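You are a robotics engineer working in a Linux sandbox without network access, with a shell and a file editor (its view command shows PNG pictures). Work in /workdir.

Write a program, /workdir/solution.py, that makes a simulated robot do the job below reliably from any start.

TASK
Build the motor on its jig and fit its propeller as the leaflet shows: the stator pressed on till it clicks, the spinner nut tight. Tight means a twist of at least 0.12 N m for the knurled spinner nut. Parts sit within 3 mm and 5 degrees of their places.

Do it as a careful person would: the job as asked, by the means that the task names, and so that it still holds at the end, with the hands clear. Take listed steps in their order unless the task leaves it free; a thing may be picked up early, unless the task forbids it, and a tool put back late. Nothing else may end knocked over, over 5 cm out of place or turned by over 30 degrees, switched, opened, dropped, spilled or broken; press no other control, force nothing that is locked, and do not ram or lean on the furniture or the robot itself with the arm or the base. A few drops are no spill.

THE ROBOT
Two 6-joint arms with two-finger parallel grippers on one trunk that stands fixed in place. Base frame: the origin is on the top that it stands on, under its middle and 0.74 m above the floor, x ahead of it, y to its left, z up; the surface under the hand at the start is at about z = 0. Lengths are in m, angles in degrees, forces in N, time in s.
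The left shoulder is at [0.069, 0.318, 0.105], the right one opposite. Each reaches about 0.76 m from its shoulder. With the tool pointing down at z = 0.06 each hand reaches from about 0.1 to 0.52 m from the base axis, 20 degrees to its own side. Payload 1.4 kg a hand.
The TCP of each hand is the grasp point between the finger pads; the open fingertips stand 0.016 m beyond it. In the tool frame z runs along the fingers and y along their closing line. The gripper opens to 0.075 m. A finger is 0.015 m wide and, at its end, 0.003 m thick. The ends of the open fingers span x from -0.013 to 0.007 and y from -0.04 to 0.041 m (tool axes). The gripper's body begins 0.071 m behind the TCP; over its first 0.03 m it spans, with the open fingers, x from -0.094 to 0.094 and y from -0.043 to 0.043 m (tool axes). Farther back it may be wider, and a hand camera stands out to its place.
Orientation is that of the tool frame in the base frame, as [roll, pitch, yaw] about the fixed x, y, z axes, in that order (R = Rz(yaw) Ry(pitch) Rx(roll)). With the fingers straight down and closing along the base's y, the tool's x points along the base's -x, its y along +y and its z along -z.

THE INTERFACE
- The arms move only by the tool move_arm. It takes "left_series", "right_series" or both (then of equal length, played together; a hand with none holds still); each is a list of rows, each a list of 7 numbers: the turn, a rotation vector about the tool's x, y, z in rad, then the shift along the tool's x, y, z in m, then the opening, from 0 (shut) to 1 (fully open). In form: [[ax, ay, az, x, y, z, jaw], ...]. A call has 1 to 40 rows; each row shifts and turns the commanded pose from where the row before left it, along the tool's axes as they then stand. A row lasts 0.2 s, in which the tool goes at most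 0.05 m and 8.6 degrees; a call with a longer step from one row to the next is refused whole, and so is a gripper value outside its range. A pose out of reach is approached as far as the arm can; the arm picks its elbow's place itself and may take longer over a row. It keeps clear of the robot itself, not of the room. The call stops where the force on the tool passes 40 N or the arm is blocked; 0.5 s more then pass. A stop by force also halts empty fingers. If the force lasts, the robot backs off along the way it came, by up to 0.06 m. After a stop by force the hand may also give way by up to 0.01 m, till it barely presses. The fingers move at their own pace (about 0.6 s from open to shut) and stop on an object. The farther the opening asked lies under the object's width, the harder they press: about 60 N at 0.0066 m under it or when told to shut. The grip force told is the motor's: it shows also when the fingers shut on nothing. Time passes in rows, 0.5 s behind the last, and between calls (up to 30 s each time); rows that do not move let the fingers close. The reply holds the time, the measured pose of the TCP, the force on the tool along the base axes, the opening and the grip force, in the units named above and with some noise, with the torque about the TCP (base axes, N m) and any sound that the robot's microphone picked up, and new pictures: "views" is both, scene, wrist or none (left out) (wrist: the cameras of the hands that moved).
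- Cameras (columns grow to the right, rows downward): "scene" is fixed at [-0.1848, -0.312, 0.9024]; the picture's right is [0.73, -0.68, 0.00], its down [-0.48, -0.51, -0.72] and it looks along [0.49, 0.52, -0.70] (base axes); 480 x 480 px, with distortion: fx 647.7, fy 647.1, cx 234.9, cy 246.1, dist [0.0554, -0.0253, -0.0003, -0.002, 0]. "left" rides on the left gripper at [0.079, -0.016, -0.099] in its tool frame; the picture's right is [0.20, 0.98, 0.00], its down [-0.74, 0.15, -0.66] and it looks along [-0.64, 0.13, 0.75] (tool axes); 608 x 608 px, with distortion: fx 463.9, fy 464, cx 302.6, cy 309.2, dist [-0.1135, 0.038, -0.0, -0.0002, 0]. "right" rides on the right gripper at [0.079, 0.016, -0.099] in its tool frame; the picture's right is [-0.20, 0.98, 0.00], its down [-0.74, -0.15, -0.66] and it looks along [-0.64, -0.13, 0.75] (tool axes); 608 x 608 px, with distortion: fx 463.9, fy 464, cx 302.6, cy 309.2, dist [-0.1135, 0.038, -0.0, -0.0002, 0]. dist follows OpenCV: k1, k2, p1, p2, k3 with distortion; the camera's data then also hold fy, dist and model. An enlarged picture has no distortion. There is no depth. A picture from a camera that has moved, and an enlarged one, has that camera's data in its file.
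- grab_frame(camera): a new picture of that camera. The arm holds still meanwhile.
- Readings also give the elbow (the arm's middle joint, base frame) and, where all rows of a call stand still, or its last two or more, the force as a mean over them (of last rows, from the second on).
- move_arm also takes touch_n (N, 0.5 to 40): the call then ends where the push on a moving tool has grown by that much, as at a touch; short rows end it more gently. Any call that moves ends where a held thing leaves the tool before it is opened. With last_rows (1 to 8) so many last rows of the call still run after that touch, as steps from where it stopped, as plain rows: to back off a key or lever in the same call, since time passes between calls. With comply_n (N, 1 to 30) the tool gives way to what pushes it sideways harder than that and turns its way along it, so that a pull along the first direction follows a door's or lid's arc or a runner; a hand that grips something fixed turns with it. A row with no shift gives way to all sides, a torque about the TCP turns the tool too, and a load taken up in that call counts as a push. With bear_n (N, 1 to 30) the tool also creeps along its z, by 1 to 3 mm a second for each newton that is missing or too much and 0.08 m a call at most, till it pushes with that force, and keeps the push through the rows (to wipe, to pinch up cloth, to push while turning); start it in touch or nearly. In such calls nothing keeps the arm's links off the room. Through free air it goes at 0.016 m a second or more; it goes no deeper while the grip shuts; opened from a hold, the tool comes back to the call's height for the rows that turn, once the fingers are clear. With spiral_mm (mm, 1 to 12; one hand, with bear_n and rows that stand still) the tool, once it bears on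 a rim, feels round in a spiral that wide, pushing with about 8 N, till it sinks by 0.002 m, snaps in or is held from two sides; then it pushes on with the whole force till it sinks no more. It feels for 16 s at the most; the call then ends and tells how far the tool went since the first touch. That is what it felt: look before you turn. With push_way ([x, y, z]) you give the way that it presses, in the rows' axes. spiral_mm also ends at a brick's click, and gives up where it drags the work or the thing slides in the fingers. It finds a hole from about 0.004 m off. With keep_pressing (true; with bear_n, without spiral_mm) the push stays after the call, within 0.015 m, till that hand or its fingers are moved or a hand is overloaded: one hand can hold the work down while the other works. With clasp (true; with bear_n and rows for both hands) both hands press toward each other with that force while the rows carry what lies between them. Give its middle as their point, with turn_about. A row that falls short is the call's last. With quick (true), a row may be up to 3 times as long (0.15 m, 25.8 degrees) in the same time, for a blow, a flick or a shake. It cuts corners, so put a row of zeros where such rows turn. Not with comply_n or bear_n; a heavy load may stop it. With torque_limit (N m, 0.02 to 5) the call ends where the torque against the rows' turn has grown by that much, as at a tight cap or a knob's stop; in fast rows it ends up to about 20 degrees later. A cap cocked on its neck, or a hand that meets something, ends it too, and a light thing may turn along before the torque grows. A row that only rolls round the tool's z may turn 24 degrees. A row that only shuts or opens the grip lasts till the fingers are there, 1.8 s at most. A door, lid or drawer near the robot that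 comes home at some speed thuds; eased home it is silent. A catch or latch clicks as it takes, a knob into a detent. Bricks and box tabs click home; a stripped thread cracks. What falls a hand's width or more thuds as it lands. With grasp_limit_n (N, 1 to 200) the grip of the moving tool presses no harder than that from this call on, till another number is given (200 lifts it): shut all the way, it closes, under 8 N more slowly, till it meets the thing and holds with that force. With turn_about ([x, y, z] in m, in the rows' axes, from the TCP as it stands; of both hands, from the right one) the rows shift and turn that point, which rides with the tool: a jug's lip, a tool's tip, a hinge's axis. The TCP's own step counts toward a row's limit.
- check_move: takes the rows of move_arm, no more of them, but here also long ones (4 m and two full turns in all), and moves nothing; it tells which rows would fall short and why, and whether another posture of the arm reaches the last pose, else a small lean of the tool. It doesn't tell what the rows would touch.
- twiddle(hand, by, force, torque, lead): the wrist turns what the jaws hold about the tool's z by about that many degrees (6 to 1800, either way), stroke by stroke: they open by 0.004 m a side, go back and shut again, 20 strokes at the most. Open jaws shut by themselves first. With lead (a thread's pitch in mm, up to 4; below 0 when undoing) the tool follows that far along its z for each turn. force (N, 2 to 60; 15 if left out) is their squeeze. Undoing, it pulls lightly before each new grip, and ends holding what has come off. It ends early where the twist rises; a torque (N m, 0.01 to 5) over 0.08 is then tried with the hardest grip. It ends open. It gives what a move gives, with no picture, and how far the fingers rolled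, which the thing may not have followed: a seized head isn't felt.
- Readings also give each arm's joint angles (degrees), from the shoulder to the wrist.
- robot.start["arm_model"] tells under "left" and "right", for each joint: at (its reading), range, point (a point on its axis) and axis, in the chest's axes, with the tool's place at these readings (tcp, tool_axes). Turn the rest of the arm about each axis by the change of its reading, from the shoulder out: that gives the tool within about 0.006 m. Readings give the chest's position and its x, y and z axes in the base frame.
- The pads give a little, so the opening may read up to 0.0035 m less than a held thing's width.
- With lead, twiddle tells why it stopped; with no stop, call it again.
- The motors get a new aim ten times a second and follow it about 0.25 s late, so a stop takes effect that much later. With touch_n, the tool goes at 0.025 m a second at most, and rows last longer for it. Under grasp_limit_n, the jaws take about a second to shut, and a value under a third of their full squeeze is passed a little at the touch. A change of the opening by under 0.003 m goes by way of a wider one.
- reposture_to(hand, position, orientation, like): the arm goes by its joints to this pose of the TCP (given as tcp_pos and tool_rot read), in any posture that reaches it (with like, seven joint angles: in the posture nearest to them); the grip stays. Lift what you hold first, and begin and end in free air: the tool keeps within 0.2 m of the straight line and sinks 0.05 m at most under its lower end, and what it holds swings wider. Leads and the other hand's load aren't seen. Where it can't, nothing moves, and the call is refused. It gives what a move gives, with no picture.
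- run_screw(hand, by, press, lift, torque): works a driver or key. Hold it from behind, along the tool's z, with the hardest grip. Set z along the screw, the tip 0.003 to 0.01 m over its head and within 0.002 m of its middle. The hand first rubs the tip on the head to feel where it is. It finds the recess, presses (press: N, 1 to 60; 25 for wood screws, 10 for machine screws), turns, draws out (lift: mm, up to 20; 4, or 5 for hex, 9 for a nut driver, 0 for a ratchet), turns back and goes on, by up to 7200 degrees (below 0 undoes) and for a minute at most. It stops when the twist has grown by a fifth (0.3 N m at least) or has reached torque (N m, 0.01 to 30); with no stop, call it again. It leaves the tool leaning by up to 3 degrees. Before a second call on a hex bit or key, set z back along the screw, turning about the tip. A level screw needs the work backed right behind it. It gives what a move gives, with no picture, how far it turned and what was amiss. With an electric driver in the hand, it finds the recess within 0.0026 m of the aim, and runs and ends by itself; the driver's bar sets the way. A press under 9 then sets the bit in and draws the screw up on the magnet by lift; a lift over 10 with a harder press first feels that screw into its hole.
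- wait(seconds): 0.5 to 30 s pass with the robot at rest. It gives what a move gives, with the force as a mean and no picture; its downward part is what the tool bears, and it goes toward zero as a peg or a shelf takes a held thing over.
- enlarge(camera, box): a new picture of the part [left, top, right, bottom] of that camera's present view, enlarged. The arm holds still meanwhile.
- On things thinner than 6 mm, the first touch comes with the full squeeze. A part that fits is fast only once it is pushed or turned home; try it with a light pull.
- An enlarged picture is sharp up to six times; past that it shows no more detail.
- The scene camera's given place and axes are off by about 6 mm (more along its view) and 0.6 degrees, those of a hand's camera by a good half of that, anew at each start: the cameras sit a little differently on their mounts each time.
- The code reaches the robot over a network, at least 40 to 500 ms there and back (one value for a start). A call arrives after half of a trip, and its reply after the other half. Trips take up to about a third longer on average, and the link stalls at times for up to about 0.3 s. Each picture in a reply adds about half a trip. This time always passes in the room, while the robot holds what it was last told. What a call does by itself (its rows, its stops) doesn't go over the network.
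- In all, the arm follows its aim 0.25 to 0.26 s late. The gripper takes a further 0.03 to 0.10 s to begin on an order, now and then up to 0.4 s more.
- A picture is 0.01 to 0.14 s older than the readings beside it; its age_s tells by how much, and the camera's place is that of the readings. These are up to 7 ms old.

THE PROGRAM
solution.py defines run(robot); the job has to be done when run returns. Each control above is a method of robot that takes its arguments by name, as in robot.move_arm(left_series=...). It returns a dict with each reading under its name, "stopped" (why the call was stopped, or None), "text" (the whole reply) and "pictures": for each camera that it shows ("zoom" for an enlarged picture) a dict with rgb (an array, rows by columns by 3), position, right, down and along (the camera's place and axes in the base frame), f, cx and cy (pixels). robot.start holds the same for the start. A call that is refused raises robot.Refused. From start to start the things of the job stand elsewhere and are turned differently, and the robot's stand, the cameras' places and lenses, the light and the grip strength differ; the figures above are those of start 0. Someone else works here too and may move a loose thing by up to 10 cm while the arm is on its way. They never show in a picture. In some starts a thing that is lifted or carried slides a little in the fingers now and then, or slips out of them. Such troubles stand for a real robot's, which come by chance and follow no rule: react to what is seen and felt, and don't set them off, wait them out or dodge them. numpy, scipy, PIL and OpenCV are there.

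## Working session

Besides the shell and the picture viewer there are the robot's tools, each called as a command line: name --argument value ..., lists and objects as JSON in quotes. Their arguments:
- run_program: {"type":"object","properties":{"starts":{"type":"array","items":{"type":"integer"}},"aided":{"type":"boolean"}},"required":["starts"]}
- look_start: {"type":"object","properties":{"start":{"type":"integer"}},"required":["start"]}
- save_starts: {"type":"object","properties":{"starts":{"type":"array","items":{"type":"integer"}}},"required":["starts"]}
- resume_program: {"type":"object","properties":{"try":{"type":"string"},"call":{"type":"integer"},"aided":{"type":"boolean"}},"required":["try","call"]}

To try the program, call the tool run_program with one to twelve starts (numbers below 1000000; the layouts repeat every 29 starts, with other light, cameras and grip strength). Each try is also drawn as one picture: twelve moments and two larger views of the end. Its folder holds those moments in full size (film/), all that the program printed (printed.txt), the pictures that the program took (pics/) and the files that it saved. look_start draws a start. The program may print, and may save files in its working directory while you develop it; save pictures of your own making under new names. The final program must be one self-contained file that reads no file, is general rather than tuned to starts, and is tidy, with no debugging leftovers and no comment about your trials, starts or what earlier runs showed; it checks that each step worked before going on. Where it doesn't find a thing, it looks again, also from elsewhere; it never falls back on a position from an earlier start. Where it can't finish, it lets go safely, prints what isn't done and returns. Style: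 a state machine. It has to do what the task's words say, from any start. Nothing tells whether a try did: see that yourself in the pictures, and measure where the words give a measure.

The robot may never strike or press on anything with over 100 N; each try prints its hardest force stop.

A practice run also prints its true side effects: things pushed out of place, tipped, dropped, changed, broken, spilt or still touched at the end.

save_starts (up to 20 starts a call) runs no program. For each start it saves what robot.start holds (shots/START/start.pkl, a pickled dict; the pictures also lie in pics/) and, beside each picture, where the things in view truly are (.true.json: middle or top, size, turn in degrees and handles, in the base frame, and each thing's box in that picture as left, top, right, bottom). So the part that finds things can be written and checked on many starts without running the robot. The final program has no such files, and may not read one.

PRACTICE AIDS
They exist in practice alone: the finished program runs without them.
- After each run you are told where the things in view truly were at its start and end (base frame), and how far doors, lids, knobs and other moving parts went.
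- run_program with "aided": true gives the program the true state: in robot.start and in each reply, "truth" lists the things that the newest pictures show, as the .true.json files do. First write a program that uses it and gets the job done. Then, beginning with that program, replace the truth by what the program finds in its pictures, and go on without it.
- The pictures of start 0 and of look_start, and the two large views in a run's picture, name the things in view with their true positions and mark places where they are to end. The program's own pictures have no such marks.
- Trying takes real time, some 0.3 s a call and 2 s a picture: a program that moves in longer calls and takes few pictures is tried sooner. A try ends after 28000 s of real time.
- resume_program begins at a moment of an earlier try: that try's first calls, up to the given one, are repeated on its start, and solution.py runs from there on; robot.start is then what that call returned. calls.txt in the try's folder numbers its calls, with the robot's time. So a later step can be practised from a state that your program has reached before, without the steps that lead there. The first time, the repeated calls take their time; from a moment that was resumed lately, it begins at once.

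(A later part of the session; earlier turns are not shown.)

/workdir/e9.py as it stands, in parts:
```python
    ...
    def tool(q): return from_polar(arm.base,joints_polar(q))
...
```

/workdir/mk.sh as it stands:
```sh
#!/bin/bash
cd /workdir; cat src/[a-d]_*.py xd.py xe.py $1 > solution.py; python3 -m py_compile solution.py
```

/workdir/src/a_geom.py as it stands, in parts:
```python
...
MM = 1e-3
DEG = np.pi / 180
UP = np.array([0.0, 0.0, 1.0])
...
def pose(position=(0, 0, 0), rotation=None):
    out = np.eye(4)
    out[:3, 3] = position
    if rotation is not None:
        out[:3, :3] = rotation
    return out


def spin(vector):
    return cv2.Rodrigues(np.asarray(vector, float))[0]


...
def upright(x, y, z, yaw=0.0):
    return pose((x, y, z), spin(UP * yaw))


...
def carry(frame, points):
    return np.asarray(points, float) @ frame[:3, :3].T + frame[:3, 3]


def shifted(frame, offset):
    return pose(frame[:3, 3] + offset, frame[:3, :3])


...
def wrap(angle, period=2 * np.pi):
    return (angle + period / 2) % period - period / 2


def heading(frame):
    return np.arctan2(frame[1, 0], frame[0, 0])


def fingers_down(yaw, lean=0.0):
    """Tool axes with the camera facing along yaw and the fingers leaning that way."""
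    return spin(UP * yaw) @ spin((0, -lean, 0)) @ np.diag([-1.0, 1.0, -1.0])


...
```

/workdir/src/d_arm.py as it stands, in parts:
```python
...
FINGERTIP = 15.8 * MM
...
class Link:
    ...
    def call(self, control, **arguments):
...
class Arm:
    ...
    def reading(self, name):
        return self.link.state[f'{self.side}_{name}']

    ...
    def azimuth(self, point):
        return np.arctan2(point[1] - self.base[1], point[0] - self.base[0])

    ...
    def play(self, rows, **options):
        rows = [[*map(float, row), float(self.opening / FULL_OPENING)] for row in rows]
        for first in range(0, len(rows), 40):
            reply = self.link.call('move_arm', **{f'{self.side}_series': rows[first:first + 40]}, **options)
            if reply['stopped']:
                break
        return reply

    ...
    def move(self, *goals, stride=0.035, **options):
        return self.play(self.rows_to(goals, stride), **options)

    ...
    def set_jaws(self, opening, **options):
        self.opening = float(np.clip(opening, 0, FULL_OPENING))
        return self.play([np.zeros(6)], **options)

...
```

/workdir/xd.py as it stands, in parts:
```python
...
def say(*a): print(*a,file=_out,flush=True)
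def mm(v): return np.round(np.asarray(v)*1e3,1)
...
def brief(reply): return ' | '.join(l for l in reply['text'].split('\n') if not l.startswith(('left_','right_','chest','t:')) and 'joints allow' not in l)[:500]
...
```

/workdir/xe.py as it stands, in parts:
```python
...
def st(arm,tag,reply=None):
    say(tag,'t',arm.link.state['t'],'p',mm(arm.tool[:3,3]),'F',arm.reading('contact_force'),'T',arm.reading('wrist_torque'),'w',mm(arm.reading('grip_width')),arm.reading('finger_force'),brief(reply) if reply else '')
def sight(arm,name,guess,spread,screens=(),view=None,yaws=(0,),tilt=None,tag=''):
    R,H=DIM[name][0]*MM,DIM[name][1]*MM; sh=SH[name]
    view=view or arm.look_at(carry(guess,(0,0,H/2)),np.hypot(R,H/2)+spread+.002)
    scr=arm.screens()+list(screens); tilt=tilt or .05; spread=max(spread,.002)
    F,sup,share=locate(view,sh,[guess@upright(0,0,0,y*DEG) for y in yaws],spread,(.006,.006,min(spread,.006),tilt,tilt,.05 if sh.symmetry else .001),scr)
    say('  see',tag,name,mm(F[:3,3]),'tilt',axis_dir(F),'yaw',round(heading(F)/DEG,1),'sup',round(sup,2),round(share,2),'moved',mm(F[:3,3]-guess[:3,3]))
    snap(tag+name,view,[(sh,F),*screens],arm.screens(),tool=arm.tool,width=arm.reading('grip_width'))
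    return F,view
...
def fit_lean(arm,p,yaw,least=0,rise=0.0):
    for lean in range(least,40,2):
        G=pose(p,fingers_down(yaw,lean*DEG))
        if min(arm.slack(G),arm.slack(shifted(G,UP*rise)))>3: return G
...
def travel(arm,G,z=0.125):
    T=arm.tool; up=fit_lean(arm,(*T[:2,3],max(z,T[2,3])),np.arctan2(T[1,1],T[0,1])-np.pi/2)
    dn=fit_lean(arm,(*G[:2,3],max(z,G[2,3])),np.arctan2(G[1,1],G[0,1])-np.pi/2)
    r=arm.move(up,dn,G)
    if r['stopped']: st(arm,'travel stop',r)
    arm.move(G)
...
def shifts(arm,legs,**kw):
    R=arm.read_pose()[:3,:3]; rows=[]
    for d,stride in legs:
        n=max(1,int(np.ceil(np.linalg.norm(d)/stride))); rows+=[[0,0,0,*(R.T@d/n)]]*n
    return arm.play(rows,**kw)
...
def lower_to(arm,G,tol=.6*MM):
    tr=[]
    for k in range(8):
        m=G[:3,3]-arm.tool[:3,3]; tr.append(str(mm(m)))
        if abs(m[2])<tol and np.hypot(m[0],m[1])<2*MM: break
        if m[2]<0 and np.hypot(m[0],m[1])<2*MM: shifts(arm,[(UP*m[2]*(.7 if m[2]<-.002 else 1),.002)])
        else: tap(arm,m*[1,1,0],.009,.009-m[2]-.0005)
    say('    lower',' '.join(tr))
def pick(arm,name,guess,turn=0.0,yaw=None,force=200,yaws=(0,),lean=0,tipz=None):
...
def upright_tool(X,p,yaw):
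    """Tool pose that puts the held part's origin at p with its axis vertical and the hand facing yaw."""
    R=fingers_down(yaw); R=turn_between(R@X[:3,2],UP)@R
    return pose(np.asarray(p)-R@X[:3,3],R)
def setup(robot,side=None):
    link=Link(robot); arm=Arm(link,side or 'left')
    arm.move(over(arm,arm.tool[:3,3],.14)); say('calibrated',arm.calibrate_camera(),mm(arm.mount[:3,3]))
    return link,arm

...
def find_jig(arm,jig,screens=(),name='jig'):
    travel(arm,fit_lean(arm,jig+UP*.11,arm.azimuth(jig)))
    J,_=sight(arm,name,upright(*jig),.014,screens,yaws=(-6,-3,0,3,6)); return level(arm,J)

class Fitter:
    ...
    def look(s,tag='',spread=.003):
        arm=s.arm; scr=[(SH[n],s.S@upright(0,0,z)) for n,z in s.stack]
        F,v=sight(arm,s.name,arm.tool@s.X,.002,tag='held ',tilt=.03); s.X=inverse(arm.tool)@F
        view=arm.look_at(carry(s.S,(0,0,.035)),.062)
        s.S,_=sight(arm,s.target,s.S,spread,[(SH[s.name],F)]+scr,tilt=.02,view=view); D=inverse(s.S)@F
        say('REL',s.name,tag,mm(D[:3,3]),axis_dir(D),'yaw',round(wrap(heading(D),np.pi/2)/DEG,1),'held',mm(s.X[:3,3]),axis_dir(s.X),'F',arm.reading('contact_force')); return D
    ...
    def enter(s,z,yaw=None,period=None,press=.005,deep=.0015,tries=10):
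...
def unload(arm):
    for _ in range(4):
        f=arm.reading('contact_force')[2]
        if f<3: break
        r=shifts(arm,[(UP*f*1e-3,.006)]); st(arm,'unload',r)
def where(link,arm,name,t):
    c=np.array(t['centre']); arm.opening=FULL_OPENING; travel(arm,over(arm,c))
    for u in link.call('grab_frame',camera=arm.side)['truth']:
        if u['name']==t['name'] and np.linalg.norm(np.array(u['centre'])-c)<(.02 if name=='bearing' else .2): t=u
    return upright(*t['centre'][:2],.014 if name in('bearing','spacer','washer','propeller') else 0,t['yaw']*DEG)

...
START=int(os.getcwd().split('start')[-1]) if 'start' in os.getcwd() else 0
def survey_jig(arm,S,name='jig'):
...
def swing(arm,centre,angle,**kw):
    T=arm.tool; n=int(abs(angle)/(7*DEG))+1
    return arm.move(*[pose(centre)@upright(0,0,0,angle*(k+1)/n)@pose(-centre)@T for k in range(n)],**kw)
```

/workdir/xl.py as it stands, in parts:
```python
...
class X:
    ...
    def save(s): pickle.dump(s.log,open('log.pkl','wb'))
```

```bash
cd /workdir && for s in 29 58; do echo "#### $s"; grep -E "^TR|stopped" runs/018_start$s/out.txt | cut -c1-200 | sed 's/wash:z8[34],//; s/prop:z7[67],//; s/bell:z6[34],//'; done
```

```text
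#### 29
TR bell on roll -3.5 yaw-151,t0 F [2.8, 0.6, 7.5] T 0.05
TR bell turned -20 bear 3 roll -20.2 yaw-170,t0 F [0.4, 1.3, 4.6] T 0.08
TR bell turned 20 bear 3 roll -4.0 yaw-152,t1 F [0.5, -0.1, 4.1] T -0.06
TR bell turned -20 bear 15 roll -20.1 yaw-170,t1 F [0.7, -0.5, 14.9] T 0.09
TR bell turned 20 bear 15 roll -4.3 yaw-152,t1 F [-2.2, -0.4, 14.1] T -0.05
TR bell turned -20 bear 28 roll -19.9 yaw-169,t2 F [0.2, -2.1, 26.8] T 0.09
TR bell turned 20 bear 28 roll -4.6 yaw-153,t3 F [-0.5, -0.6, 27.6] T -0.05
TR prop on roll -82.5 yaw-152,t0 yaw-91,t1 F [0.9, -1.3, 5.8] T 0.05
TR nut on roll -3.4 yaw-152,t1 yaw-91,t1 yaw-116,t1 nut:z104,yaw132,t1 F [3.4, 0.7, 6.9] T -0.02
TR  roll -3.4 yaw-152,t1 yaw-91,t1 yaw-116,t1 nut:z104,yaw132,t1 F [3.4, 0.7, 6.9] T -0.02
TR stroke bear 15 roll -94.4 yaw-152,t1 yaw-92,t1 yaw-116,t1 nut:z104,yaw33,t1 F [-2.4, -1.1, 15.7] T 0.04
TR stroke bear 15 roll -92.8 yaw-155,t1 yaw-94,t1 yaw-119,t1 nut:z103,yaw-167,t1 F [-3.2, -1.5, 14.9] T 0.07
TR stroke bear 15 roll -92.1 yaw-157,t0 yaw-97,t0 yaw-121,t0 nut:z103,yaw-7,t0 F [1.2, -2.4, 16.1] T 0.11
TR stroke bear 15 roll -91.2 yaw-161,t1 yaw-100,t1 yaw-125,t1 nut:z102,yaw153,t1 F [-0.8, -1.8, 16.9] T 0.07
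TR stroke bear 15 roll -90.6 yaw-164,t0 yaw-103,t0 yaw-128,t0 nut:z101,yaw-47,t0 F [-0.5, -3.7, 16.1] T 0.11
TR stroke bear 15 roll -89.8 yaw-167,t1 yaw-106,t1 yaw-131,t1 nut:z101,yaw114,t2 F [-1.6, -2.0, 15.6] T 0.08
TR stroke bear 15 roll -89.3 yaw-168,t1 yaw-107,t1 yaw-131,t1 nut:z100,yaw-85,t1 F [2.0, -3.2, 16.6] T 0.08
TR stroke bear 15 roll -87.7 yaw132,t2 yaw-166,t2 yaw-158,t2 nut:z100,yaw76,t2 F [2.1, -4.3, 17.5] T 0.17
TR stroke bear 28 roll 33.9 yaw94,t1 yaw171,t1 yaw-58,t1 nut:z100,yaw33,t1 F [-5.6, 7.6, 24.5] T 0.13
TR stroke bear 28 roll -8.2 yaw45,t2 yaw122,t2 yaw-107,t2 nut:z100,yaw-16,t2 F [1.1, 5.0, 26.2] T 0.13
TR stroke bear 28 roll -46.3 yaw-6,t2 yaw71,t2 yaw-158,t2 nut:z100,yaw-68,t2 F [4.4, -3.3, 29.1] T 0.21
TR stroke bear 28 roll -85.5 yaw-54,t5 yaw23,t5 yaw154,t5 nut:z100,yaw-117,t5 F [-1.3, -8.6, 28.7] T 0.15
stopped in row 3 (left hand): the torque grew by the amount asked; the commanded pose is now the measured one
TR stroke bear 28 roll -68.4 yaw-58,t4 yaw20,t4 wash:z85,yaw150,t4 nut:z100,yaw-121,t4 F [-1.7, -0.4, -0.9] T -0.01
TR stroke bear 28 roll -114.2 yaw-104,t7 yaw-26,t7 wash:z85,yaw104,t7 nut:z100,yaw-168,t7 F [-6.6, -8.5, 24.8] T 0.13
TR stroke bear 28 roll -116.1 yaw-106,t7 yaw-28,t7 wash:z85,yaw103,t7 nut:z100,yaw-170,t7 F [-5.7, -8.0, 27.7] T 0.08
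TR stroke bear 28 roll -116.6 yaw-106,t8 yaw-28,t8 wash:z85,yaw102,t8 nut:z100,yaw-170,t8 F [-5.5, -7.4, 27.2] T 0.08
#### 58
TR bell on roll -4.3 yaw-151,t1 F [2.6, 0.0, 7.2] T 0.04
TR bell turned -20 bear 3 roll -21.5 yaw-170,t1 F [0.1, -0.4, 4.0] T 0.09
TR bell turned 20 bear 3 roll -5.3 yaw-152,t1 F [-1.2, 0.2, 3.7] T -0.02
TR bell turned -20 bear 15 roll -21.1 yaw-169,t1 F [3.2, -1.7, 14.1] T 0.11
TR bell turned 20 bear 15 roll -5.5 yaw-152,t2 F [3.3, 1.1, 15.8] T -0.08
TR bell turned -20 bear 28 roll -20.6 yaw-169,t0 F [-0.1, -2.5, 26.8] T 0.16
TR bell turned 20 bear 28 roll -5.9 yaw-153,t0 F [-0.6, 0.3, 26.2] T -0.1
TR prop on roll -81.3 yaw-152,t0 yaw-90,t2 F [1.3, -0.7, 6.4] T 0.0
TR nut on roll -4.3 yaw-152,t1 yaw-90,t1 yaw-113,t1 nut:z104,yaw132,t1 F [2.9, 0.9, 5.2] T 0.01
TR  roll -4.3 yaw-152,t1 yaw-90,t1 yaw-113,t1 nut:z104,yaw132,t1 F [2.9, 0.9, 5.2] T 0.01
TR stroke bear 15 roll -95.2 yaw-153,t0 yaw-91,t0 yaw-113,t0 nut:z103,yaw33,t0 F [-1.0, -1.7, 17.2] T 0.01
TR stroke bear 15 roll -93.8 yaw-155,t1 yaw-94,t1 yaw-116,t1 nut:z103,yaw-167,t1 F [-0.7, -3.5, 16.8] T 0.06
TR stroke bear 15 roll -94.6 yaw-159,t1 yaw-97,t1 yaw-119,t1 nut:z102,yaw-7,t1 F [-1.3, -2.4, 16.6] T 0.05
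TR stroke bear 15 roll -95.6 yaw-163,t0 yaw-102,t0 yaw-123,t0 nut:z101,yaw153,t0 F [0.3, -3.0, 16.0] T 0.06
TR stroke bear 15 roll -96.3 yaw-164,t0 yaw-103,t0 yaw-124,t0 nut:z101,yaw-45,t0 F [-0.3, -3.4, 17.3] T 0.08
TR stroke bear 15 roll -95.8 yaw-164,t0 yaw-102,t0 yaw-124,t0 nut:z100,yaw117,t0 F [1.1, -3.3, 17.2] T 0.09
TR stroke bear 15 roll -96.5 yaw-162,t1 yaw-100,t1 yaw-83,t1 nut:z100,yaw-77,t1 F [0.6, -3.4, 18.6] T 0.05
TR stroke bear 15 roll -94.0 yaw152,t0 yaw-146,t0 yaw-123,t0 nut:z99,yaw93,t0 F [-2.3, -2.8, 19.6] T 0.22
TR stroke bear 28 roll 35.7 yaw141,t1 yaw53,t1 yaw67,t1 nut:z99,yaw75,t1 F [-8.5, 2.1, 25.1] T 0.09
TR stroke bear 28 roll -10.9 yaw93,t2 yaw6,t2 yaw20,t2 nut:z99,yaw28,t2 F [-4.1, 4.2, 27.5] T 0.19
TR stroke bear 28 roll -53.3 yaw44,t0 yaw-43,t0 yaw-29,t0 nut:z99,yaw-21,t0 F [-0.1, 1.0, 27.6] T 0.2
TR stroke bear 28 roll -91.5 yaw-2,t0 yaw-89,t0 yaw-75,t0 nut:z99,yaw-71,t0 F [-4.1, -4.9, 30.6] T 0.24
stopped in row 2 (left hand): the torque grew by the amount asked; the commanded pose is now the measured one
TR stroke bear 28 roll 86.1 yaw9,t4 yaw76,t4 yaw76,t4 nut:z100,yaw-60,t4 F [-1.5, 0.4, 3.6] T -0.03
stopped in row 3 (left hand): the torque grew by the amount asked; the commanded pose is now the measured one
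TR stroke bear 28 roll 68.6 yaw-4,t5 yaw63,t5 yaw63,t5 nut:z100,yaw-73,t5 F [-1.4, 1.2, 2.5] T -0.03
stopped in row 4 (left hand): the torque grew by the amount asked; the commanded pose is now the measured one
TR stroke bear 28 roll 50.3 yaw-21,t5 yaw46,t5 yaw46,t5 nut:z100,yaw-89,t5 F [-0.2, 0.0, 1.4] T 0.02
TR stroke bear 28 roll 3.3 yaw-66,t4 yaw1,t4 yaw1,t4 nut:z100,yaw-135,t4 F [-4.2, 6.9, 26.5] T 0.18
```

```bash
cd /workdir
cat > e15.py <<'EOF'
def pivot(arm,centre,rotvec,shift,n,**kw):
    T=arm.tool
    return arm.move(*[pose(centre+shift*(k+1)/n,spin(rotvec*(k+1)/n))@pose(-centre)@T for k in range(n)],**kw)
def hook(f,z,low,tilt,side,over=.007):
    arm=f.arm; yaw=arm.azimuth(f.S[:3,3]); axis=np.cross(UP,low)
    def goal(h,d):
        c=carry(f.S,(0,0,z))+UP*h+low*d+axis*side
        return pose(c,spin(axis*tilt))@pose(-c)@upright_tool(f.X,c,yaw)
    arm.move(goal(.011,.011)); arm.move(goal(.008,.010)); D=f.look('above')
    m=goal(.004,.007)[:3,3]-arm.tool[:3,3]; shifts(arm,[(m,.001)]); D=f.look('hover')
    m=goal(0,.003)[:3,3]-arm.tool[:3,3]
    r=shifts(arm,[(m,.001),(-low*(.003+over)-UP*.003,.001)]); D=f.look('slid')
    r=pivot(arm,(arm.tool@f.X)[:3,3],-axis*tilt,-UP*.002+low*.002,7); D=f.look('level'); return D
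def run(robot):
    T={t['name'].split()[-1]:t for t in robot.start['truth']}
    jig=np.array(T['propeller']['centre'])+[-0.06,0.27,-0.019]; V=START//29
    link,arm=setup(robot); S=find_jig(arm,jig); S=survey_jig(arm,S); stack=[]
    def release(w,up,F=None):
        unload(arm); r=arm.set_jaws(w); st(arm,'open',r); arm.move(shifted(arm.tool,UP*up))
    def bear(f,n):
        r=arm.play([np.zeros(6)]*8,bear_n=n); st(arm,f'bear {n}',r); return f.look()
    def tr(tag):
        r=link.call('grab_frame',camera=arm.side); out={t['name'].split()[-1]:t for t in r['truth']}
        say('TR',tag,'roll',arm.reading('joint angles')[-1],' '.join(f"{n[:4]}:z{out[n]['centre'][2]*1e3:.0f},{out[n]['yaw']:.0f},t{out[n]['tilt']}" for n in('bell','propeller','washer','nut') if n in out),'rel',wrap(out['nut']['yaw']-out['bell']['yaw'],360) if 'nut' in out and 'bell' in out else '','F',arm.reading('contact_force'),'T',arm.reading('wrist_torque')[2])
        return out
    if V in(1,2):
        say('===== foot'); g=where(link,arm,'foot',T['foot']); az=arm.azimuth(g[:3,3])
        f=Fitter(arm,'foot',pick(arm,'foot',g,yaw=az+wrap(heading(g)-az,np.pi/4),yaws=(-6,-3,0,3,6)),S,target='jig')
        f.enter(.043,period=(np.pi/2,0),press=.007,deep=.003); bear(f,4); release(.04,.03); S=f.S
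        say('===== stator'); g=where(link,arm,'stator',T['stator']); g=where(link,arm,'stator',T['stator'])
        f=Fitter(arm,'stator',pick(arm,'stator',g,yaws=(-6,-3,0,3,6)),S)
        az=arm.azimuth(jig); travel(arm,f.goal(.078,az)); f.look('arrive',.006); rng=np.random.default_rng(V)
        for k in range(16):
            way=az+[np.pi/2,np.pi][k%2]; side=rng.uniform(-.7,.7)*MM; tilt=[0,9,12][V]*DEG
            say('HOOK',k%2+1,mm(side)); D=hook(f,.0625,np.array([np.cos(way),np.sin(way),0]),tilt,side)
            shifts(arm,[(UP*.02,.003)])
        return
    g=where(link,arm,'bell',T['bell']); travel(arm,fit_lean(arm,g[:3,3]+UP*.1,arm.azimuth(g[:3,3]))); S,_=sight(arm,'bell',g,.014,yaws=range(0,60,5))
    say('===== prop'); g=where(link,arm,'propeller',T['propeller']); g=upright(*g[:3,3],0)
    f=Fitter(arm,'propeller',pick(arm,'propeller',g,yaw=-np.pi/2,yaws=(-4,),tipz=.003),S,stack,'bell')
    f.enter(.053,yaw=-np.pi/4,press=.007,deep=.004); bear(f,3); zp=bear(f,5)[2,3]; tr('prop on')
    release(.035,.04); stack+=[('propeller',zp)]
    say('===== washer',zp)
    f=Fitter(arm,'washer',pick(arm,'washer',upright(jig[0]+.04,jig[1]+.157,.014),tipz=.0015),f.S,stack,'bell')
    f.enter(.053,press=.007,deep=.004); bear(f,3); zw=bear(f,5)[2,3]; release(.035,.03); stack+=[('washer',zw)]
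    say('===== nut',zw); g=where(link,arm,'nut',T['nut'])
    f=Fitter(arm,'nut',pick(arm,'nut',g,tipz=.006),f.S,stack,'bell')
    f.enter(.053,press=.005,deep=-.002,tries=5); tr('nut on'); c=(arm.tool@f.X)[:3,3]; az=arm.azimuth(c)
    def regrip(to):
        unload(arm); arm.set_jaws(.045); tr('open'); G=pose(c+UP*(.004+FINGERTIP),fingers_down(np.arctan2(arm.tool[1,1],arm.tool[0,1])-np.pi/2)); arm.move(shifted(G,UP*.004))
        swing(arm,c,(az+to*DEG-(np.arctan2(arm.tool[1,1],arm.tool[0,1])-np.pi/2)+np.pi/2)%(2*np.pi)-np.pi/2)
        lower_to(arm,pose(G[:3,3],arm.tool[:3,:3]),1*MM); arm.set_jaws(0); tr('gripped')
    def push():
        unload(arm); arm.set_jaws(.045); arm.move(shifted(arm.tool,UP*.04)); out=tr('before push'); a=out['propeller']['yaw']*DEG
        if np.cos(a-np.pi*.75)<0: a+=np.pi
        arm.opening=0; p=c*[1,1,0]+UP*.053
        P=[pose(p+.1*np.array([np.cos(b),np.sin(b),0]),fingers_down(az)) for b in a-np.linspace(20,-20,9)*DEG]
        arm.move(shifted(P[0],UP*.05),P[0]); arm.move(P[0])
        for G in P[2::2]: arm.move(G,stride=.004); st(arm,'push')
        arm.move(shifted(arm.tool,UP*.06)); arm.opening=.045; arm.move(pose(c+UP*.06,fingers_down(az))); tr('after push')
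    for k,angle in enumerate([100]+[200]*6+[60]):
        if k: regrip(100)
        r=swing(arm,c,-angle*DEG,bear_n=10); tr('stroke')
    for lim in ((.1,.15,.2,.3,.45,.6,.8,1.2) if V==0 else (.12,.25,.5)):
        regrip(40); arm.play([np.zeros(6)]*6,bear_n=25); tr('pressed')
        T0=arm.tool; r=arm.move(*[pose(c)@upright(0,0,0,-k*2*DEG)@pose(-c)@T0 for k in range(1,40)],bear_n=25,torque_limit=lim); say(brief(r)); tr(f'limit {lim}')
        if V==3: push()
    unload(arm); arm.set_jaws(.04); arm.move(shifted(arm.tool,UP*.03))
EOF
./mk.sh e15.py
```

```text
(no output)
```

run_program --starts '[0,29,58,87]' --aided true

```text
start 0: the program ran to its end; ended at 540 s after 362 calls; force stops 0; side effects: none; picture: runs/019_start0/film.png
truly, at the start (base frame, m): motor foot middle [0.279, 0.699, 0.014], turned 156.0 degrees; ball bearing middle [0.368, 0.613, 0.017], turned -90.0 degrees; ball bearing middle [0.368, 0.509, 0.017], turned -90.0 degrees; brass spacer middle [0.368, 0.561, 0.018], turned -90.0 degrees; rotor bell middle [0.292, 0.454, 0.027], turned -116.0 degrees; black propeller middle [0.388, 0.03, 0.019], turned -90.0 degrees; red washer middle [0.368, 0.457, 0.017], turned -90.0 degrees; copper wound stator middle [0.218, 0.225, 0.007], turned -7.0 degrees; knurled spinner nut middle [0.467, 0.105, 0.013], turned 108.0 degrees; sticky notes middle [0.658, -0.17, 0.005], turned -78.0 degrees; ear defenders middle [0.618, 0.78, 0.041], turned -70.0 degrees
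truly, at the end (base frame, m): ball bearing middle [0.368, 0.613, 0.017], turned -90.0 degrees; ball bearing middle [0.368, 0.509, 0.017], turned -90.0 degrees; brass spacer middle [0.368, 0.561, 0.018], turned -90.0 degrees; rotor bell middle [0.274, 0.397, 0.027], turned 79.0 degrees; black propeller middle [0.273, 0.394, 0.039], turned -90.0 degrees; red washer middle [0.272, 0.392, 0.047], turned -137.0 degrees; copper wound stator middle [0.218, 0.225, 0.007], turned -7.0 degrees; knurled spinner nut middle [0.271, 0.389, 0.062], turned 15.0 degrees; sticky notes middle [0.658, -0.17, 0.005], turned -78.0 degrees; leaflet middle [0.614, 0.332, 0.133], turned -96.0 degrees; ear defenders middle [0.618, 0.78, 0.041], turned -70.0 degrees

start 29: the program ran to its end; ended at 346 s after 306 calls; force stops 0; side effects: motor stator is still touched; picture: runs/019_start29/film.png
truly, at the start (base frame, m): motor foot middle [0.279, 0.699, 0.014], turned 156.0 degrees; ball bearing middle [0.368, 0.613, 0.017], turned -90.0 degrees; ball bearing middle [0.368, 0.509, 0.017], turned -90.0 degrees; brass spacer middle [0.368, 0.561, 0.018], turned -90.0 degrees; rotor bell middle [0.292, 0.454, 0.027], turned -116.0 degrees; black propeller middle [0.388, 0.03, 0.019], turned -90.0 degrees; red washer middle [0.368, 0.457, 0.017], turned -90.0 degrees; copper wound stator middle [0.218, 0.225, 0.007], turned -7.0 degrees; knurled spinner nut middle [0.467, 0.105, 0.013], turned 108.0 degrees; sticky notes middle [0.658, -0.17, 0.005], turned -78.0 degrees; ear defenders middle [0.618, 0.78, 0.041], turned -70.0 degrees
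truly, at the end (base frame, m): motor foot middle [0.328, 0.3, 0.049], turned 90.0 degrees; ball bearing middle [0.368, 0.509, 0.017], turned -90.0 degrees; brass spacer middle [0.368, 0.561, 0.018], turned -90.0 degrees; rotor bell middle [0.292, 0.454, 0.027], turned -116.0 degrees; black propeller middle [0.388, 0.03, 0.019], turned -90.0 degrees; red washer middle [0.368, 0.457, 0.017], turned -90.0 degrees; copper wound stator middle [0.336, 0.3, 0.081], turned 14.0 degrees; knurled spinner nut middle [0.467, 0.105, 0.013], turned 108.0 degrees; leaflet middle [0.614, 0.332, 0.133], turned -96.0 degrees; sticky notes middle [0.658, -0.17, 0.005], turned -78.0 degrees

start 58: the program ran to its end; ended at 389 s after 305 calls; force stops 0; side effects: motor stator is still touched; picture: runs/019_start58/film.png
truly, at the start (base frame, m): motor foot middle [0.279, 0.699, 0.014], turned 156.0 degrees; ball bearing middle [0.368, 0.613, 0.017], turned -90.0 degrees; ball bearing middle [0.368, 0.509, 0.017], turned -90.0 degrees; brass spacer middle [0.368, 0.561, 0.018], turned -90.0 degrees; rotor bell middle [0.292, 0.454, 0.027], turned -116.0 degrees; black propeller middle [0.388, 0.03, 0.019], turned -90.0 degrees; red washer middle [0.368, 0.457, 0.017], turned -90.0 degrees; copper wound stator middle [0.218, 0.225, 0.007], turned -7.0 degrees; knurled spinner nut middle [0.467, 0.105, 0.013], turned 108.0 degrees; sticky notes middle [0.658, -0.17, 0.005], turned -78.0 degrees; ear defenders middle [0.618, 0.78, 0.041], turned -70.0 degrees
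truly, at the end (base frame, m): motor foot middle [0.338, 0.289, 0.049], turned 135.0 degrees; rotor bell middle [0.292, 0.454, 0.027], turned -116.0 degrees; black propeller middle [0.388, 0.03, 0.019], turned -90.0 degrees; red washer middle [0.368, 0.457, 0.017], turned -90.0 degrees; copper wound stator middle [0.338, 0.3, 0.083], turned 13.0 degrees; knurled spinner nut middle [0.467, 0.105, 0.013], turned 108.0 degrees; leaflet middle [0.614, 0.332, 0.133], turned -96.0 degrees; sticky notes middle [0.658, -0.17, 0.005], turned -78.0 degrees

start 87: the program ran to its end; ended at 474 s after 312 calls; force stops 0; side effects: none; picture: runs/019_start87/film.png
truly, at the start (base frame, m): motor foot middle [0.279, 0.699, 0.014], turned 156.0 degrees; ball bearing middle [0.368, 0.613, 0.017], turned -90.0 degrees; ball bearing middle [0.368, 0.509, 0.017], turned -90.0 degrees; brass spacer middle [0.368, 0.561, 0.018], turned -90.0 degrees; rotor bell middle [0.292, 0.454, 0.027], turned -116.0 degrees; black propeller middle [0.388, 0.03, 0.019], turned -90.0 degrees; red washer middle [0.368, 0.457, 0.017], turned -90.0 degrees; copper wound stator middle [0.218, 0.225, 0.007], turned -7.0 degrees; knurled spinner nut middle [0.467, 0.105, 0.013], turned 108.0 degrees; sticky notes middle [0.658, -0.17, 0.005], turned -78.0 degrees; ear defenders middle [0.618, 0.78, 0.041], turned -70.0 degrees
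truly, at the end (base frame, m): motor foot middle [0.279, 0.699, 0.014], turned 156.0 degrees; ball bearing middle [0.368, 0.613, 0.017], turned -90.0 degrees; ball bearing middle [0.368, 0.509, 0.017], turned -90.0 degrees; brass spacer middle [0.368, 0.561, 0.018], turned -90.0 degrees; rotor bell middle [0.293, 0.455, 0.027], turned 80.0 degrees; black propeller middle [0.293, 0.454, 0.04], turned -41.0 degrees; red washer middle [0.293, 0.455, 0.048], turned -76.0 degrees; knurled spinner nut middle [0.293, 0.455, 0.063], turned 19.0 degrees; sticky notes middle [0.658, -0.17, 0.005], turned -78.0 degrees; leaflet middle [0.614, 0.332, 0.133], turned -96.0 degrees; ear defenders middle [0.618, 0.78, 0.041], turned -70.0 degrees
```

```bash
cd /workdir && for s in 29 58; do echo "#### $s"; grep -E "^REL foot" runs/019_start$s/out.txt | tail -3 | cut -c1-100; sed -n '/===== stator/,$p' runs/019_start$s/out.txt | grep -E "^HOOK|^REL stator (hover|slid|level)" | awk '/HOOK/{printf "\n%s %s",$2,$3;next}{s=$0; sub(/ yaw.* F /," F",s); sub(/REL stator/,"",s); if($3!="slid") sub(/\] \[.*/,"]",s); printf " |%s",s}' | sed 's/  */ /g' | cut -c1-230; echo; done
```

```text
#### 29
REL foot tap0  [ 1.   0.7 43.7] [-0.7  0.1] yaw -0.6 held [ 1.6  0.2 29.5] [-3.2 -0.5] F [3.1, 0.2, 
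REL foot tap1  [-0.4 -0.3 36.8] [-0.8  0.1] yaw -0.5 held [ 1.7  0.2 29.5] [-3.3 -0.5] F [1.0, -0.1,
REL foot  [-0.4 -0.3 35.9] [-0.7  0.1] yaw -0.5 held [ 1.8  0.2 29.4] [-3.3 -0.5] F [2.6, -0.2, 5.1]

1 0.0 | hover [ 0.4 10.3 67.6] | slid [ 0.1 -0.4 58.5] [0.4 8.2] F[0.9, 2.7, 0.4] | level [-0.3 -0.6 54.8]
2 0.6 | hover [-6.9 -1.3 67. ] | slid [ 0.8 0.1 57.9] [-8.8 -0.2] F[-3.2, -0.5, -2.3] | level [ 0.6 0.1 56.6]
1 -0.5 | hover [ 0.7 9.8 66.9] | slid [ 0.1 -0.4 58.6] [0.3 7.9] F[3.2, 4.1, 0.8] | level [-0.1 -0.8 56.4]
2 0.6 | hover [-6.8 -0.1 70. ] | slid [-0.5 0. 61.6] [-8.2 0.2] F[-3.3, -0.7, 0.3] | level [ 0.5 0. 53.9]
1 -0.3 | hover [-0.9 9.6 65.5] | slid [ 0.2 -0.3 60.4] [-0.5 8.2] F[3.1, 2.3, -0.9] | level [-0.1 -0.6 58.9]
2 -0.1 | hover [-6.9 -0. 67.7] | slid [ 0.6 -0. 57.5] [-8.8 0.2] F[-4.2, -0.3, -0.5] | level [ 0.5 0. 54. ]
1 0.5 | hover [-2.6 9.6 66.2] | slid [ 0.2 -0.3 60.4] [-0.2 8.6] F[2.1, 2.2, -0.8] | level [ 0.3 -1. 58.2]
2 -0.1 | hover [-6.8 0.6 68.4] | slid [ 0.6 0.1 57.8] [-8.7 0.1] F[-2.5, -1.2, -2.0] | level [ 0.6 0. 55. ]
1 0.1 | hover [-1.3 9.5 64.4] | slid [ 0.1 -0.3 59.3] [-0.3 8.3] F[1.9, 3.1, 0.3] | level [ 0.2 -0.8 57.8]
2 -0.7 | hover [-6.3 0.7 68.4] | slid [-0.4 0.1 61.5] [-8.4 0.5] F[-2.8, 0.1, 2.8] | level [ 0.6 0. 53.4]
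1 0.4 | hover [ 2.3 10.7 69.3] | slid [ 0. -0.4 58.4] [-0.4 8.3] F[1.3, 3.5, 1.1] | level [-0. -0.8 56. ]
2 0.1 | hover [-7.2 0.5 69.8] | slid [-0.5 0. 61.6] [-8.4 0.3] F[-3.5, 0.1, 2.2] | level [ 0.5 -0.1 53.8]
1 -0.2 | hover [ 0.3 8.5 66.4] | slid [ 0.2 -0.4 61.4] [-0.5 7.8] F[1.8, 3.4, -0.5] | level [ 0.6 -1. 59.3]
2 0.4 | hover [-6.8 -0.3 69.2] | slid [-0.5 0.1 61.6] [-8.3 -0.2] F[-3.7, -0.1, 2.0] | level [ 0.6 0.1 53.9]
1 -0.3 | hover [-1.4 10.5 63.7] | slid [ 0.2 -0.3 59.6] [-0.1 8.4] F[3.0, 3.2, 0.3] | level [ 0.1 -1. 58.1]
2 -0.1 | hover [-8.1 -0.7 69.3] | slid [ 0.7 0.1 57.8] [-8.6 0.2] F[-3.9, -0.4, -1.5] | level [ 0.5 0. 55.8]

#### 58
REL foot tap2  [ 1.4  0.2 43.7] [-0.6  0.2] yaw 0.0 held [ 0.5  0.2 27.9] [-2.8 -0.5] F [2.6, 0.1, 7
REL foot tap3  [-0.3  0.  35.8] [-0.3  0.4] yaw -0.0 held [ 0.6  0.1 27.8] [-2.9 -0.3] F [-0.9, 1.3,
REL foot  [-0.3  0.1 35.8] [-0.3  0.4] yaw -0.1 held [ 0.6  0.1 27.8] [-2.9 -0.3] F [1.8, 0.3, 5.7]

1 -0.3 | hover [-1.6 8.9 63.8] | slid [ 0.2 -0.2 59.8] [ 0.4 11.7] F[1.6, 2.8, 0.6] | level [-0.2 -0.6 56.6]
2 -0.3 | hover [-6.2 -0.5 66.8] | slid [ 0.6 0. 58.9] [-12. 0.2] F[-3.5, -1.1, -0.6] | level [ 0.6 0. 56.7]
1 0.4 | hover [ 1.5 10. 66.4] | slid [ 0.2 -0.2 58.6] [-0.3 11.3] F[3.2, 2.7, 0.4] | level [-0.1 -0.5 55.7]
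2 -0.6 | hover [-6.4 0.1 66.1] | slid [-3.8 0.5 61.7] [-11.2 0.4] F[-5.4, -0.6, 2.4] | level [-3.5 0.4 62.7]
1 0.1 | hover [ 0.5 9.3 65.8] | slid [ 0.3 -0.2 59.9] [-4. 11.4] F[0.1, 2.4, 0.3] | level [ 0.3 -0.4 55. ]
2 0.3 | hover [-8.2 -0.5 69.4] | slid [ 0.5 -0. 58.8] [-11.3 0.4] F[-4.2, 0.0, -1.4] | level [ 1.5 -0.3 57.1]
1 -0.4 | hover [-0.4 9.1 66.5] | slid [ 0.5 5.4 64.2] [-0.2 9.6] F[3.3, 5.0, 2.3] | level [-0.6 5.1 62.1]
2 -0.6 | hover [-7.6 -0. 69.5] | slid [-5.3 -2.1 64.4] [-10.3 1.4] F[-2.2, -2.1, 4.5] | level [-5.1 -0.9 60.5]
1 -0.3 | hover [ 1.1 11.9 68. ] | slid [ 4.1 7.1 66.2] [-2.1 9. ] F[3.1, 4.9, 7.0] | level [ 4.4 4.1 66.1]
2 0.2 | hover [-9.7 -0.5 66.4] | slid [ 7.3 0.4 59.9] [-14.9 0. ] F[-2.4, -1.6, -1.0] | level [10.3 0.6 58.4]
1 0.1 | hover [-1.5 9.8 64.1] | slid [-2.5 -4.7 64.1] [ 0.4 11.7] F[1.1, 2.4, 3.8] | level [-2.8 -5.1 62.7]
2 -0.5 | hover [-10.4 -0.1 67.6] | slid [ 0.6 1.6 62.8] [-10.8 -0.1] F[-3.9, -0.9, 0.1] | level [ 1.6 1.7 62.6]
1 -0.1 | hover [ 0. 11.4 66.4] | slid [-1.4 -1.5 62.8] [ 0.4 11.4] F[2.2, 3.5, 5.4] | level [-1.7 -2.1 62.7]
2 0.2 | hover [-9.7 0.1 68. ] | slid [-0.8 0.7 62.6] [-10.7 -0.2] F[-3.7, 0.4, 1.0] | level [-0.3 0.8 62.7]
1 -0.1 | hover [ 0.4 10.9 66. ] | slid [-2. 0.9 62.3] [ 0.6 11.1] F[3.1, 3.3, 4.3] | level [-2.3 0.2 62.7]
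2 0.2 | hover [-10.7 -0.8 67. ] | slid [-0. -0.6 62.8] [-10.5 -0.2] F[-2.9, -0.4, 2.1] | level [ 2.2 -0.4 62.6]
```

```bash
cd /workdir && for s in 0 87; do echo "#### $s"; grep -E "^TR|stopped|heard" runs/019_start$s/out.txt | tail -n +20 | grep -v "^TR open" | cut -c1-170 | sed 's/; the commanded pose is now the measured one//; s/(left hand): the torque grew by the amount asked//; s/roll [-0-9.]* //'; done
```

```text
#### 0
TR gripped bell:z27,-178,t1 prop:z40,-72,t1 wash:z48,-111,t1 nut:z64,148,t1 rel -34.0 F [0.0, 1.2, 2.0] T 0.0
TR stroke bell:z27,171,t1 prop:z40,-73,t1 wash:z47,-113,t1 nut:z64,-51,t1 rel 138.0 F [0.7, -1.2, 10.4] T 0.06
TR gripped bell:z27,170,t3 prop:z40,-71,t3 wash:z48,-110,t3 nut:z64,-52,t3 rel 138.0 F [1.2, 1.9, 0.9] T -0.04
TR stroke bell:z27,160,t4 prop:z40,-72,t4 wash:z47,-111,t4 nut:z64,-111,t4 rel 89.0 F [-3.3, 0.1, 10.7] T 0.07
TR gripped bell:z27,160,t1 prop:z40,-72,t1 wash:z48,-111,t1 nut:z64,-111,t1 rel 89.0 F [-1.2, -0.7, 0.5] T 0.0
TR pressed bell:z27,160,t2 prop:z40,-72,t2 wash:z47,-111,t2 nut:z64,-111,t2 rel 89.0 F [0.6, 2.1, 18.6] T 0.04
TR limit 0.1 bell:z27,156,t3 prop:z40,-74,t3 wash:z47,-113,t3 nut:z63,172,t3 rel 16.0 F [0.2, -0.6, 25.6] T 0.02
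TR gripped bell:z27,155,t3 prop:z40,-75,t3 wash:z48,-114,t3 nut:z64,171,t3 rel 16.0 F [0.4, -0.2, -0.7] T 0.0
TR pressed bell:z27,155,t4 prop:z40,-75,t4 wash:z47,-114,t4 nut:z63,171,t4 rel 16.0 F [0.4, 2.4, 19.1] T 0.05
TR limit 0.15 bell:z27,151,t4 prop:z40,-79,t4 wash:z47,-118,t4 nut:z63,95,t4 rel -56.0 F [0.5, -0.8, 26.1] T 0.09
TR gripped bell:z27,150,t1 prop:z40,-80,t1 wash:z48,-119,t1 nut:z63,94,t1 rel -56.0 F [0.0, 0.6, 0.8] T -0.03
TR pressed bell:z27,150,t2 prop:z40,-80,t2 wash:z47,-119,t2 nut:z63,94,t2 rel -56.0 F [1.2, 1.8, 19.1] T 0.03
TR limit 0.2 bell:z27,80,t3 prop:z40,-150,t3 wash:z47,171,t3 nut:z63,18,t3 rel -62.0 F [-0.1, -0.2, 26.3] T 0.1
TR gripped bell:z27,79,t1 prop:z40,-151,t1 wash:z48,169,t1 nut:z63,17,t1 rel -62.0 F [0.9, 1.8, 2.4] T -0.03
TR pressed bell:z27,79,t2 prop:z40,-151,t2 wash:z47,169,t2 nut:z63,17,t2 rel -62.0 F [-0.4, 2.1, 19.6] T 0.0
TR limit 0.3 bell:z27,3,t3 prop:z40,133,t3 wash:z47,93,t3 nut:z63,-59,t3 rel -62.0 F [0.7, -0.7, 26.8] T 0.13
TR gripped bell:z27,2,t0 prop:z40,132,t0 wash:z48,92,t0 nut:z63,-60,t0 rel -62.0 F [3.2, 1.6, 0.0] T -0.01
TR pressed bell:z27,2,t2 prop:z40,132,t2 wash:z47,93,t2 nut:z63,-60,t2 rel -62.0 F [-0.4, 0.3, 17.0] T 0.05
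TR limit 0.45 bell:z27,-74,t4 prop:z40,56,t4 wash:z47,17,t4 nut:z63,-136,t4 rel -62.0 F [0.2, -2.2, 27.0] T 0.13
TR gripped bell:z27,-75,t2 prop:z40,55,t2 wash:z48,16,t2 nut:z63,-137,t2 rel -62.0 F [1.7, 1.6, 1.4] T -0.03
TR pressed bell:z27,-75,t2 prop:z40,55,t2 wash:z47,16,t2 nut:z63,-137,t2 rel -62.0 F [0.4, 2.1, 18.7] T 0.02
TR limit 0.6 bell:z27,-151,t4 prop:z40,-20,t4 wash:z47,-60,t4 nut:z63,147,t3 rel -62.0 F [0.6, -2.8, 26.0] T 0.15
TR gripped bell:z27,-152,t2 prop:z40,-22,t2 wash:z48,-62,t2 nut:z63,146,t2 rel -62.0 F [2.0, 1.0, 0.6] T -0.06
TR pressed bell:z27,-152,t1 prop:z40,-21,t1 wash:z47,-61,t1 nut:z63,146,t1 rel -62.0 F [1.4, 1.8, 19.5] T 0.0
TR limit 0.8 bell:z27,133,t4 prop:z40,-90,t4 wash:z47,-130,t4 nut:z63,71,t3 rel -62.0 F [1.8, -0.6, 26.5] T 0.11
TR gripped bell:z27,80,t14 prop:z39,-104,t14 wash:z47,-153,t14 nut:z62,16,t14 rel -64.0 F [0.2, 0.5, 0.5] T -0.05
TR pressed bell:z27,83,t14 prop:z40,-101,t15 wash:z47,-149,t14 nut:z62,20,t14 rel -63.0 F [1.6, 2.3, 11.1] T 0.01
TR limit 1.2 bell:z27,81,t15 prop:z39,-104,t16 wash:z47,-151,t15 nut:z62,18,t15 rel -63.0 F [1.9, 0.0, 23.4] T 0.09
#### 87
TR gripped bell:z27,-172,t1 prop:z40,-70,t1 wash:z48,-104,t1 nut:z64,149,t1 rel -39.0 F [0.3, -0.5, 1.7] T 0.0
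TR stroke bell:z27,177,t1 prop:z40,-72,t1 wash:z47,-107,t1 nut:z64,-50,t1 rel 133.0 F [0.3, -0.9, 10.6] T 0.06
TR gripped bell:z27,177,t0 prop:z40,-72,t0 wash:z48,-107,t0 nut:z64,-51,t0 rel 132.0 F [0.9, 0.9, -0.9] T -0.03
TR stroke bell:z27,166,t2 prop:z40,-72,t2 wash:z48,-107,t2 nut:z64,-109,t2 rel 85.0 F [-1.5, -0.6, 10.5] T 0.08
TR gripped bell:z27,165,t1 prop:z40,-72,t1 wash:z48,-106,t1 nut:z64,-110,t1 rel 85.0 F [-1.6, -0.5, 0.1] T -0.04
TR pressed bell:z27,165,t1 prop:z40,-72,t1 wash:z47,-106,t1 nut:z64,-110,t1 rel 85.0 F [1.4, 0.9, 20.2] T 0.09
TR limit 0.12 bell:z27,162,t2 prop:z40,-72,t2 wash:z47,-106,t2 nut:z63,173,t2 rel 11.0 F [-0.5, -0.3, 25.2] T 0.05
TR before push bell:z27,162,t0 prop:z40,-72,t0 wash:z48,-107,t0 nut:z64,172,t0 rel 10.0 F [-1.7, -1.9, -3.1] T 0.06
TR after push bell:z27,162,t0 prop:z40,-42,t0 wash:z48,-77,t0 nut:z64,172,t0 rel 10.0 F [3.7, 3.1, 1.6] T -0.05
TR gripped bell:z27,162,t0 prop:z40,-42,t0 wash:z48,-77,t0 nut:z64,172,t1 rel 10.0 F [2.2, 0.8, 0.3] T -0.02
TR pressed bell:z27,162,t2 prop:z40,-42,t2 wash:z47,-77,t2 nut:z63,173,t2 rel 11.0 F [0.0, -0.6, 18.0] T 0.04
TR limit 0.25 bell:z27,157,t2 prop:z40,-47,t2 wash:z47,-82,t2 nut:z63,97,t2 rel -60.0 F [-2.1, -2.6, 26.2] T 0.09
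TR before push bell:z27,156,t0 prop:z40,-48,t0 wash:z48,-83,t0 nut:z63,96,t0 rel -60.0 F [-0.7, 1.1, -2.5] T -0.02
TR after push bell:z27,156,t0 prop:z40,-19,t0 wash:z48,-54,t0 nut:z63,96,t0 rel -60.0 F [-2.7, -1.5, -0.9] T 0.01
TR gripped bell:z27,156,t2 prop:z40,-19,t2 wash:z48,-54,t2 nut:z63,96,t2 rel -60.0 F [2.2, 0.9, -0.5] T -0.01
TR pressed bell:z27,156,t2 prop:z40,-18,t2 wash:z47,-53,t2 nut:z63,96,t2 rel -60.0 F [2.3, 1.1, 18.2] T 0.05
TR limit 0.5 bell:z27,81,t3 prop:z40,-71,t3 wash:z47,-106,t3 nut:z63,20,t3 rel -61.0 F [-0.9, -2.4, 26.0] T 0.08
TR before push bell:z27,80,t0 prop:z40,-71,t0 wash:z48,-106,t0 nut:z63,19,t0 rel -61.0 F [-0.3, 1.1, -1.4] T -0.02
TR after push bell:z27,80,t0 prop:z40,-41,t0 wash:z48,-76,t0 nut:z63,19,t0 rel -61.0 F [2.8, 2.4, 1.0] T -0.06
```

```bash
cd /workdir
ls runs/005_start0/pics | tail -14 | tr '\n' ' '; python3 - <<'EOF'
import pickle,glob
from PIL import Image
ims=[]
for s in (1,2,5,7,13,16):
    im=Image.open(f'shots/{s}/pics/000_scene.png'); ims.append(im)
M=Image.new('RGB',(480*3,960))
for k,i in enumerate(ims): M.paste(i,((k%3)*480,(k//3)*480))
M.save('v/a.png')
EOF
```

```text
000_left.json 000_left.png 000_right.json 000_right.png 000_scene.json 000_scene.png 007_left.json 007_left.png 009_left.json 009_left.png 
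```

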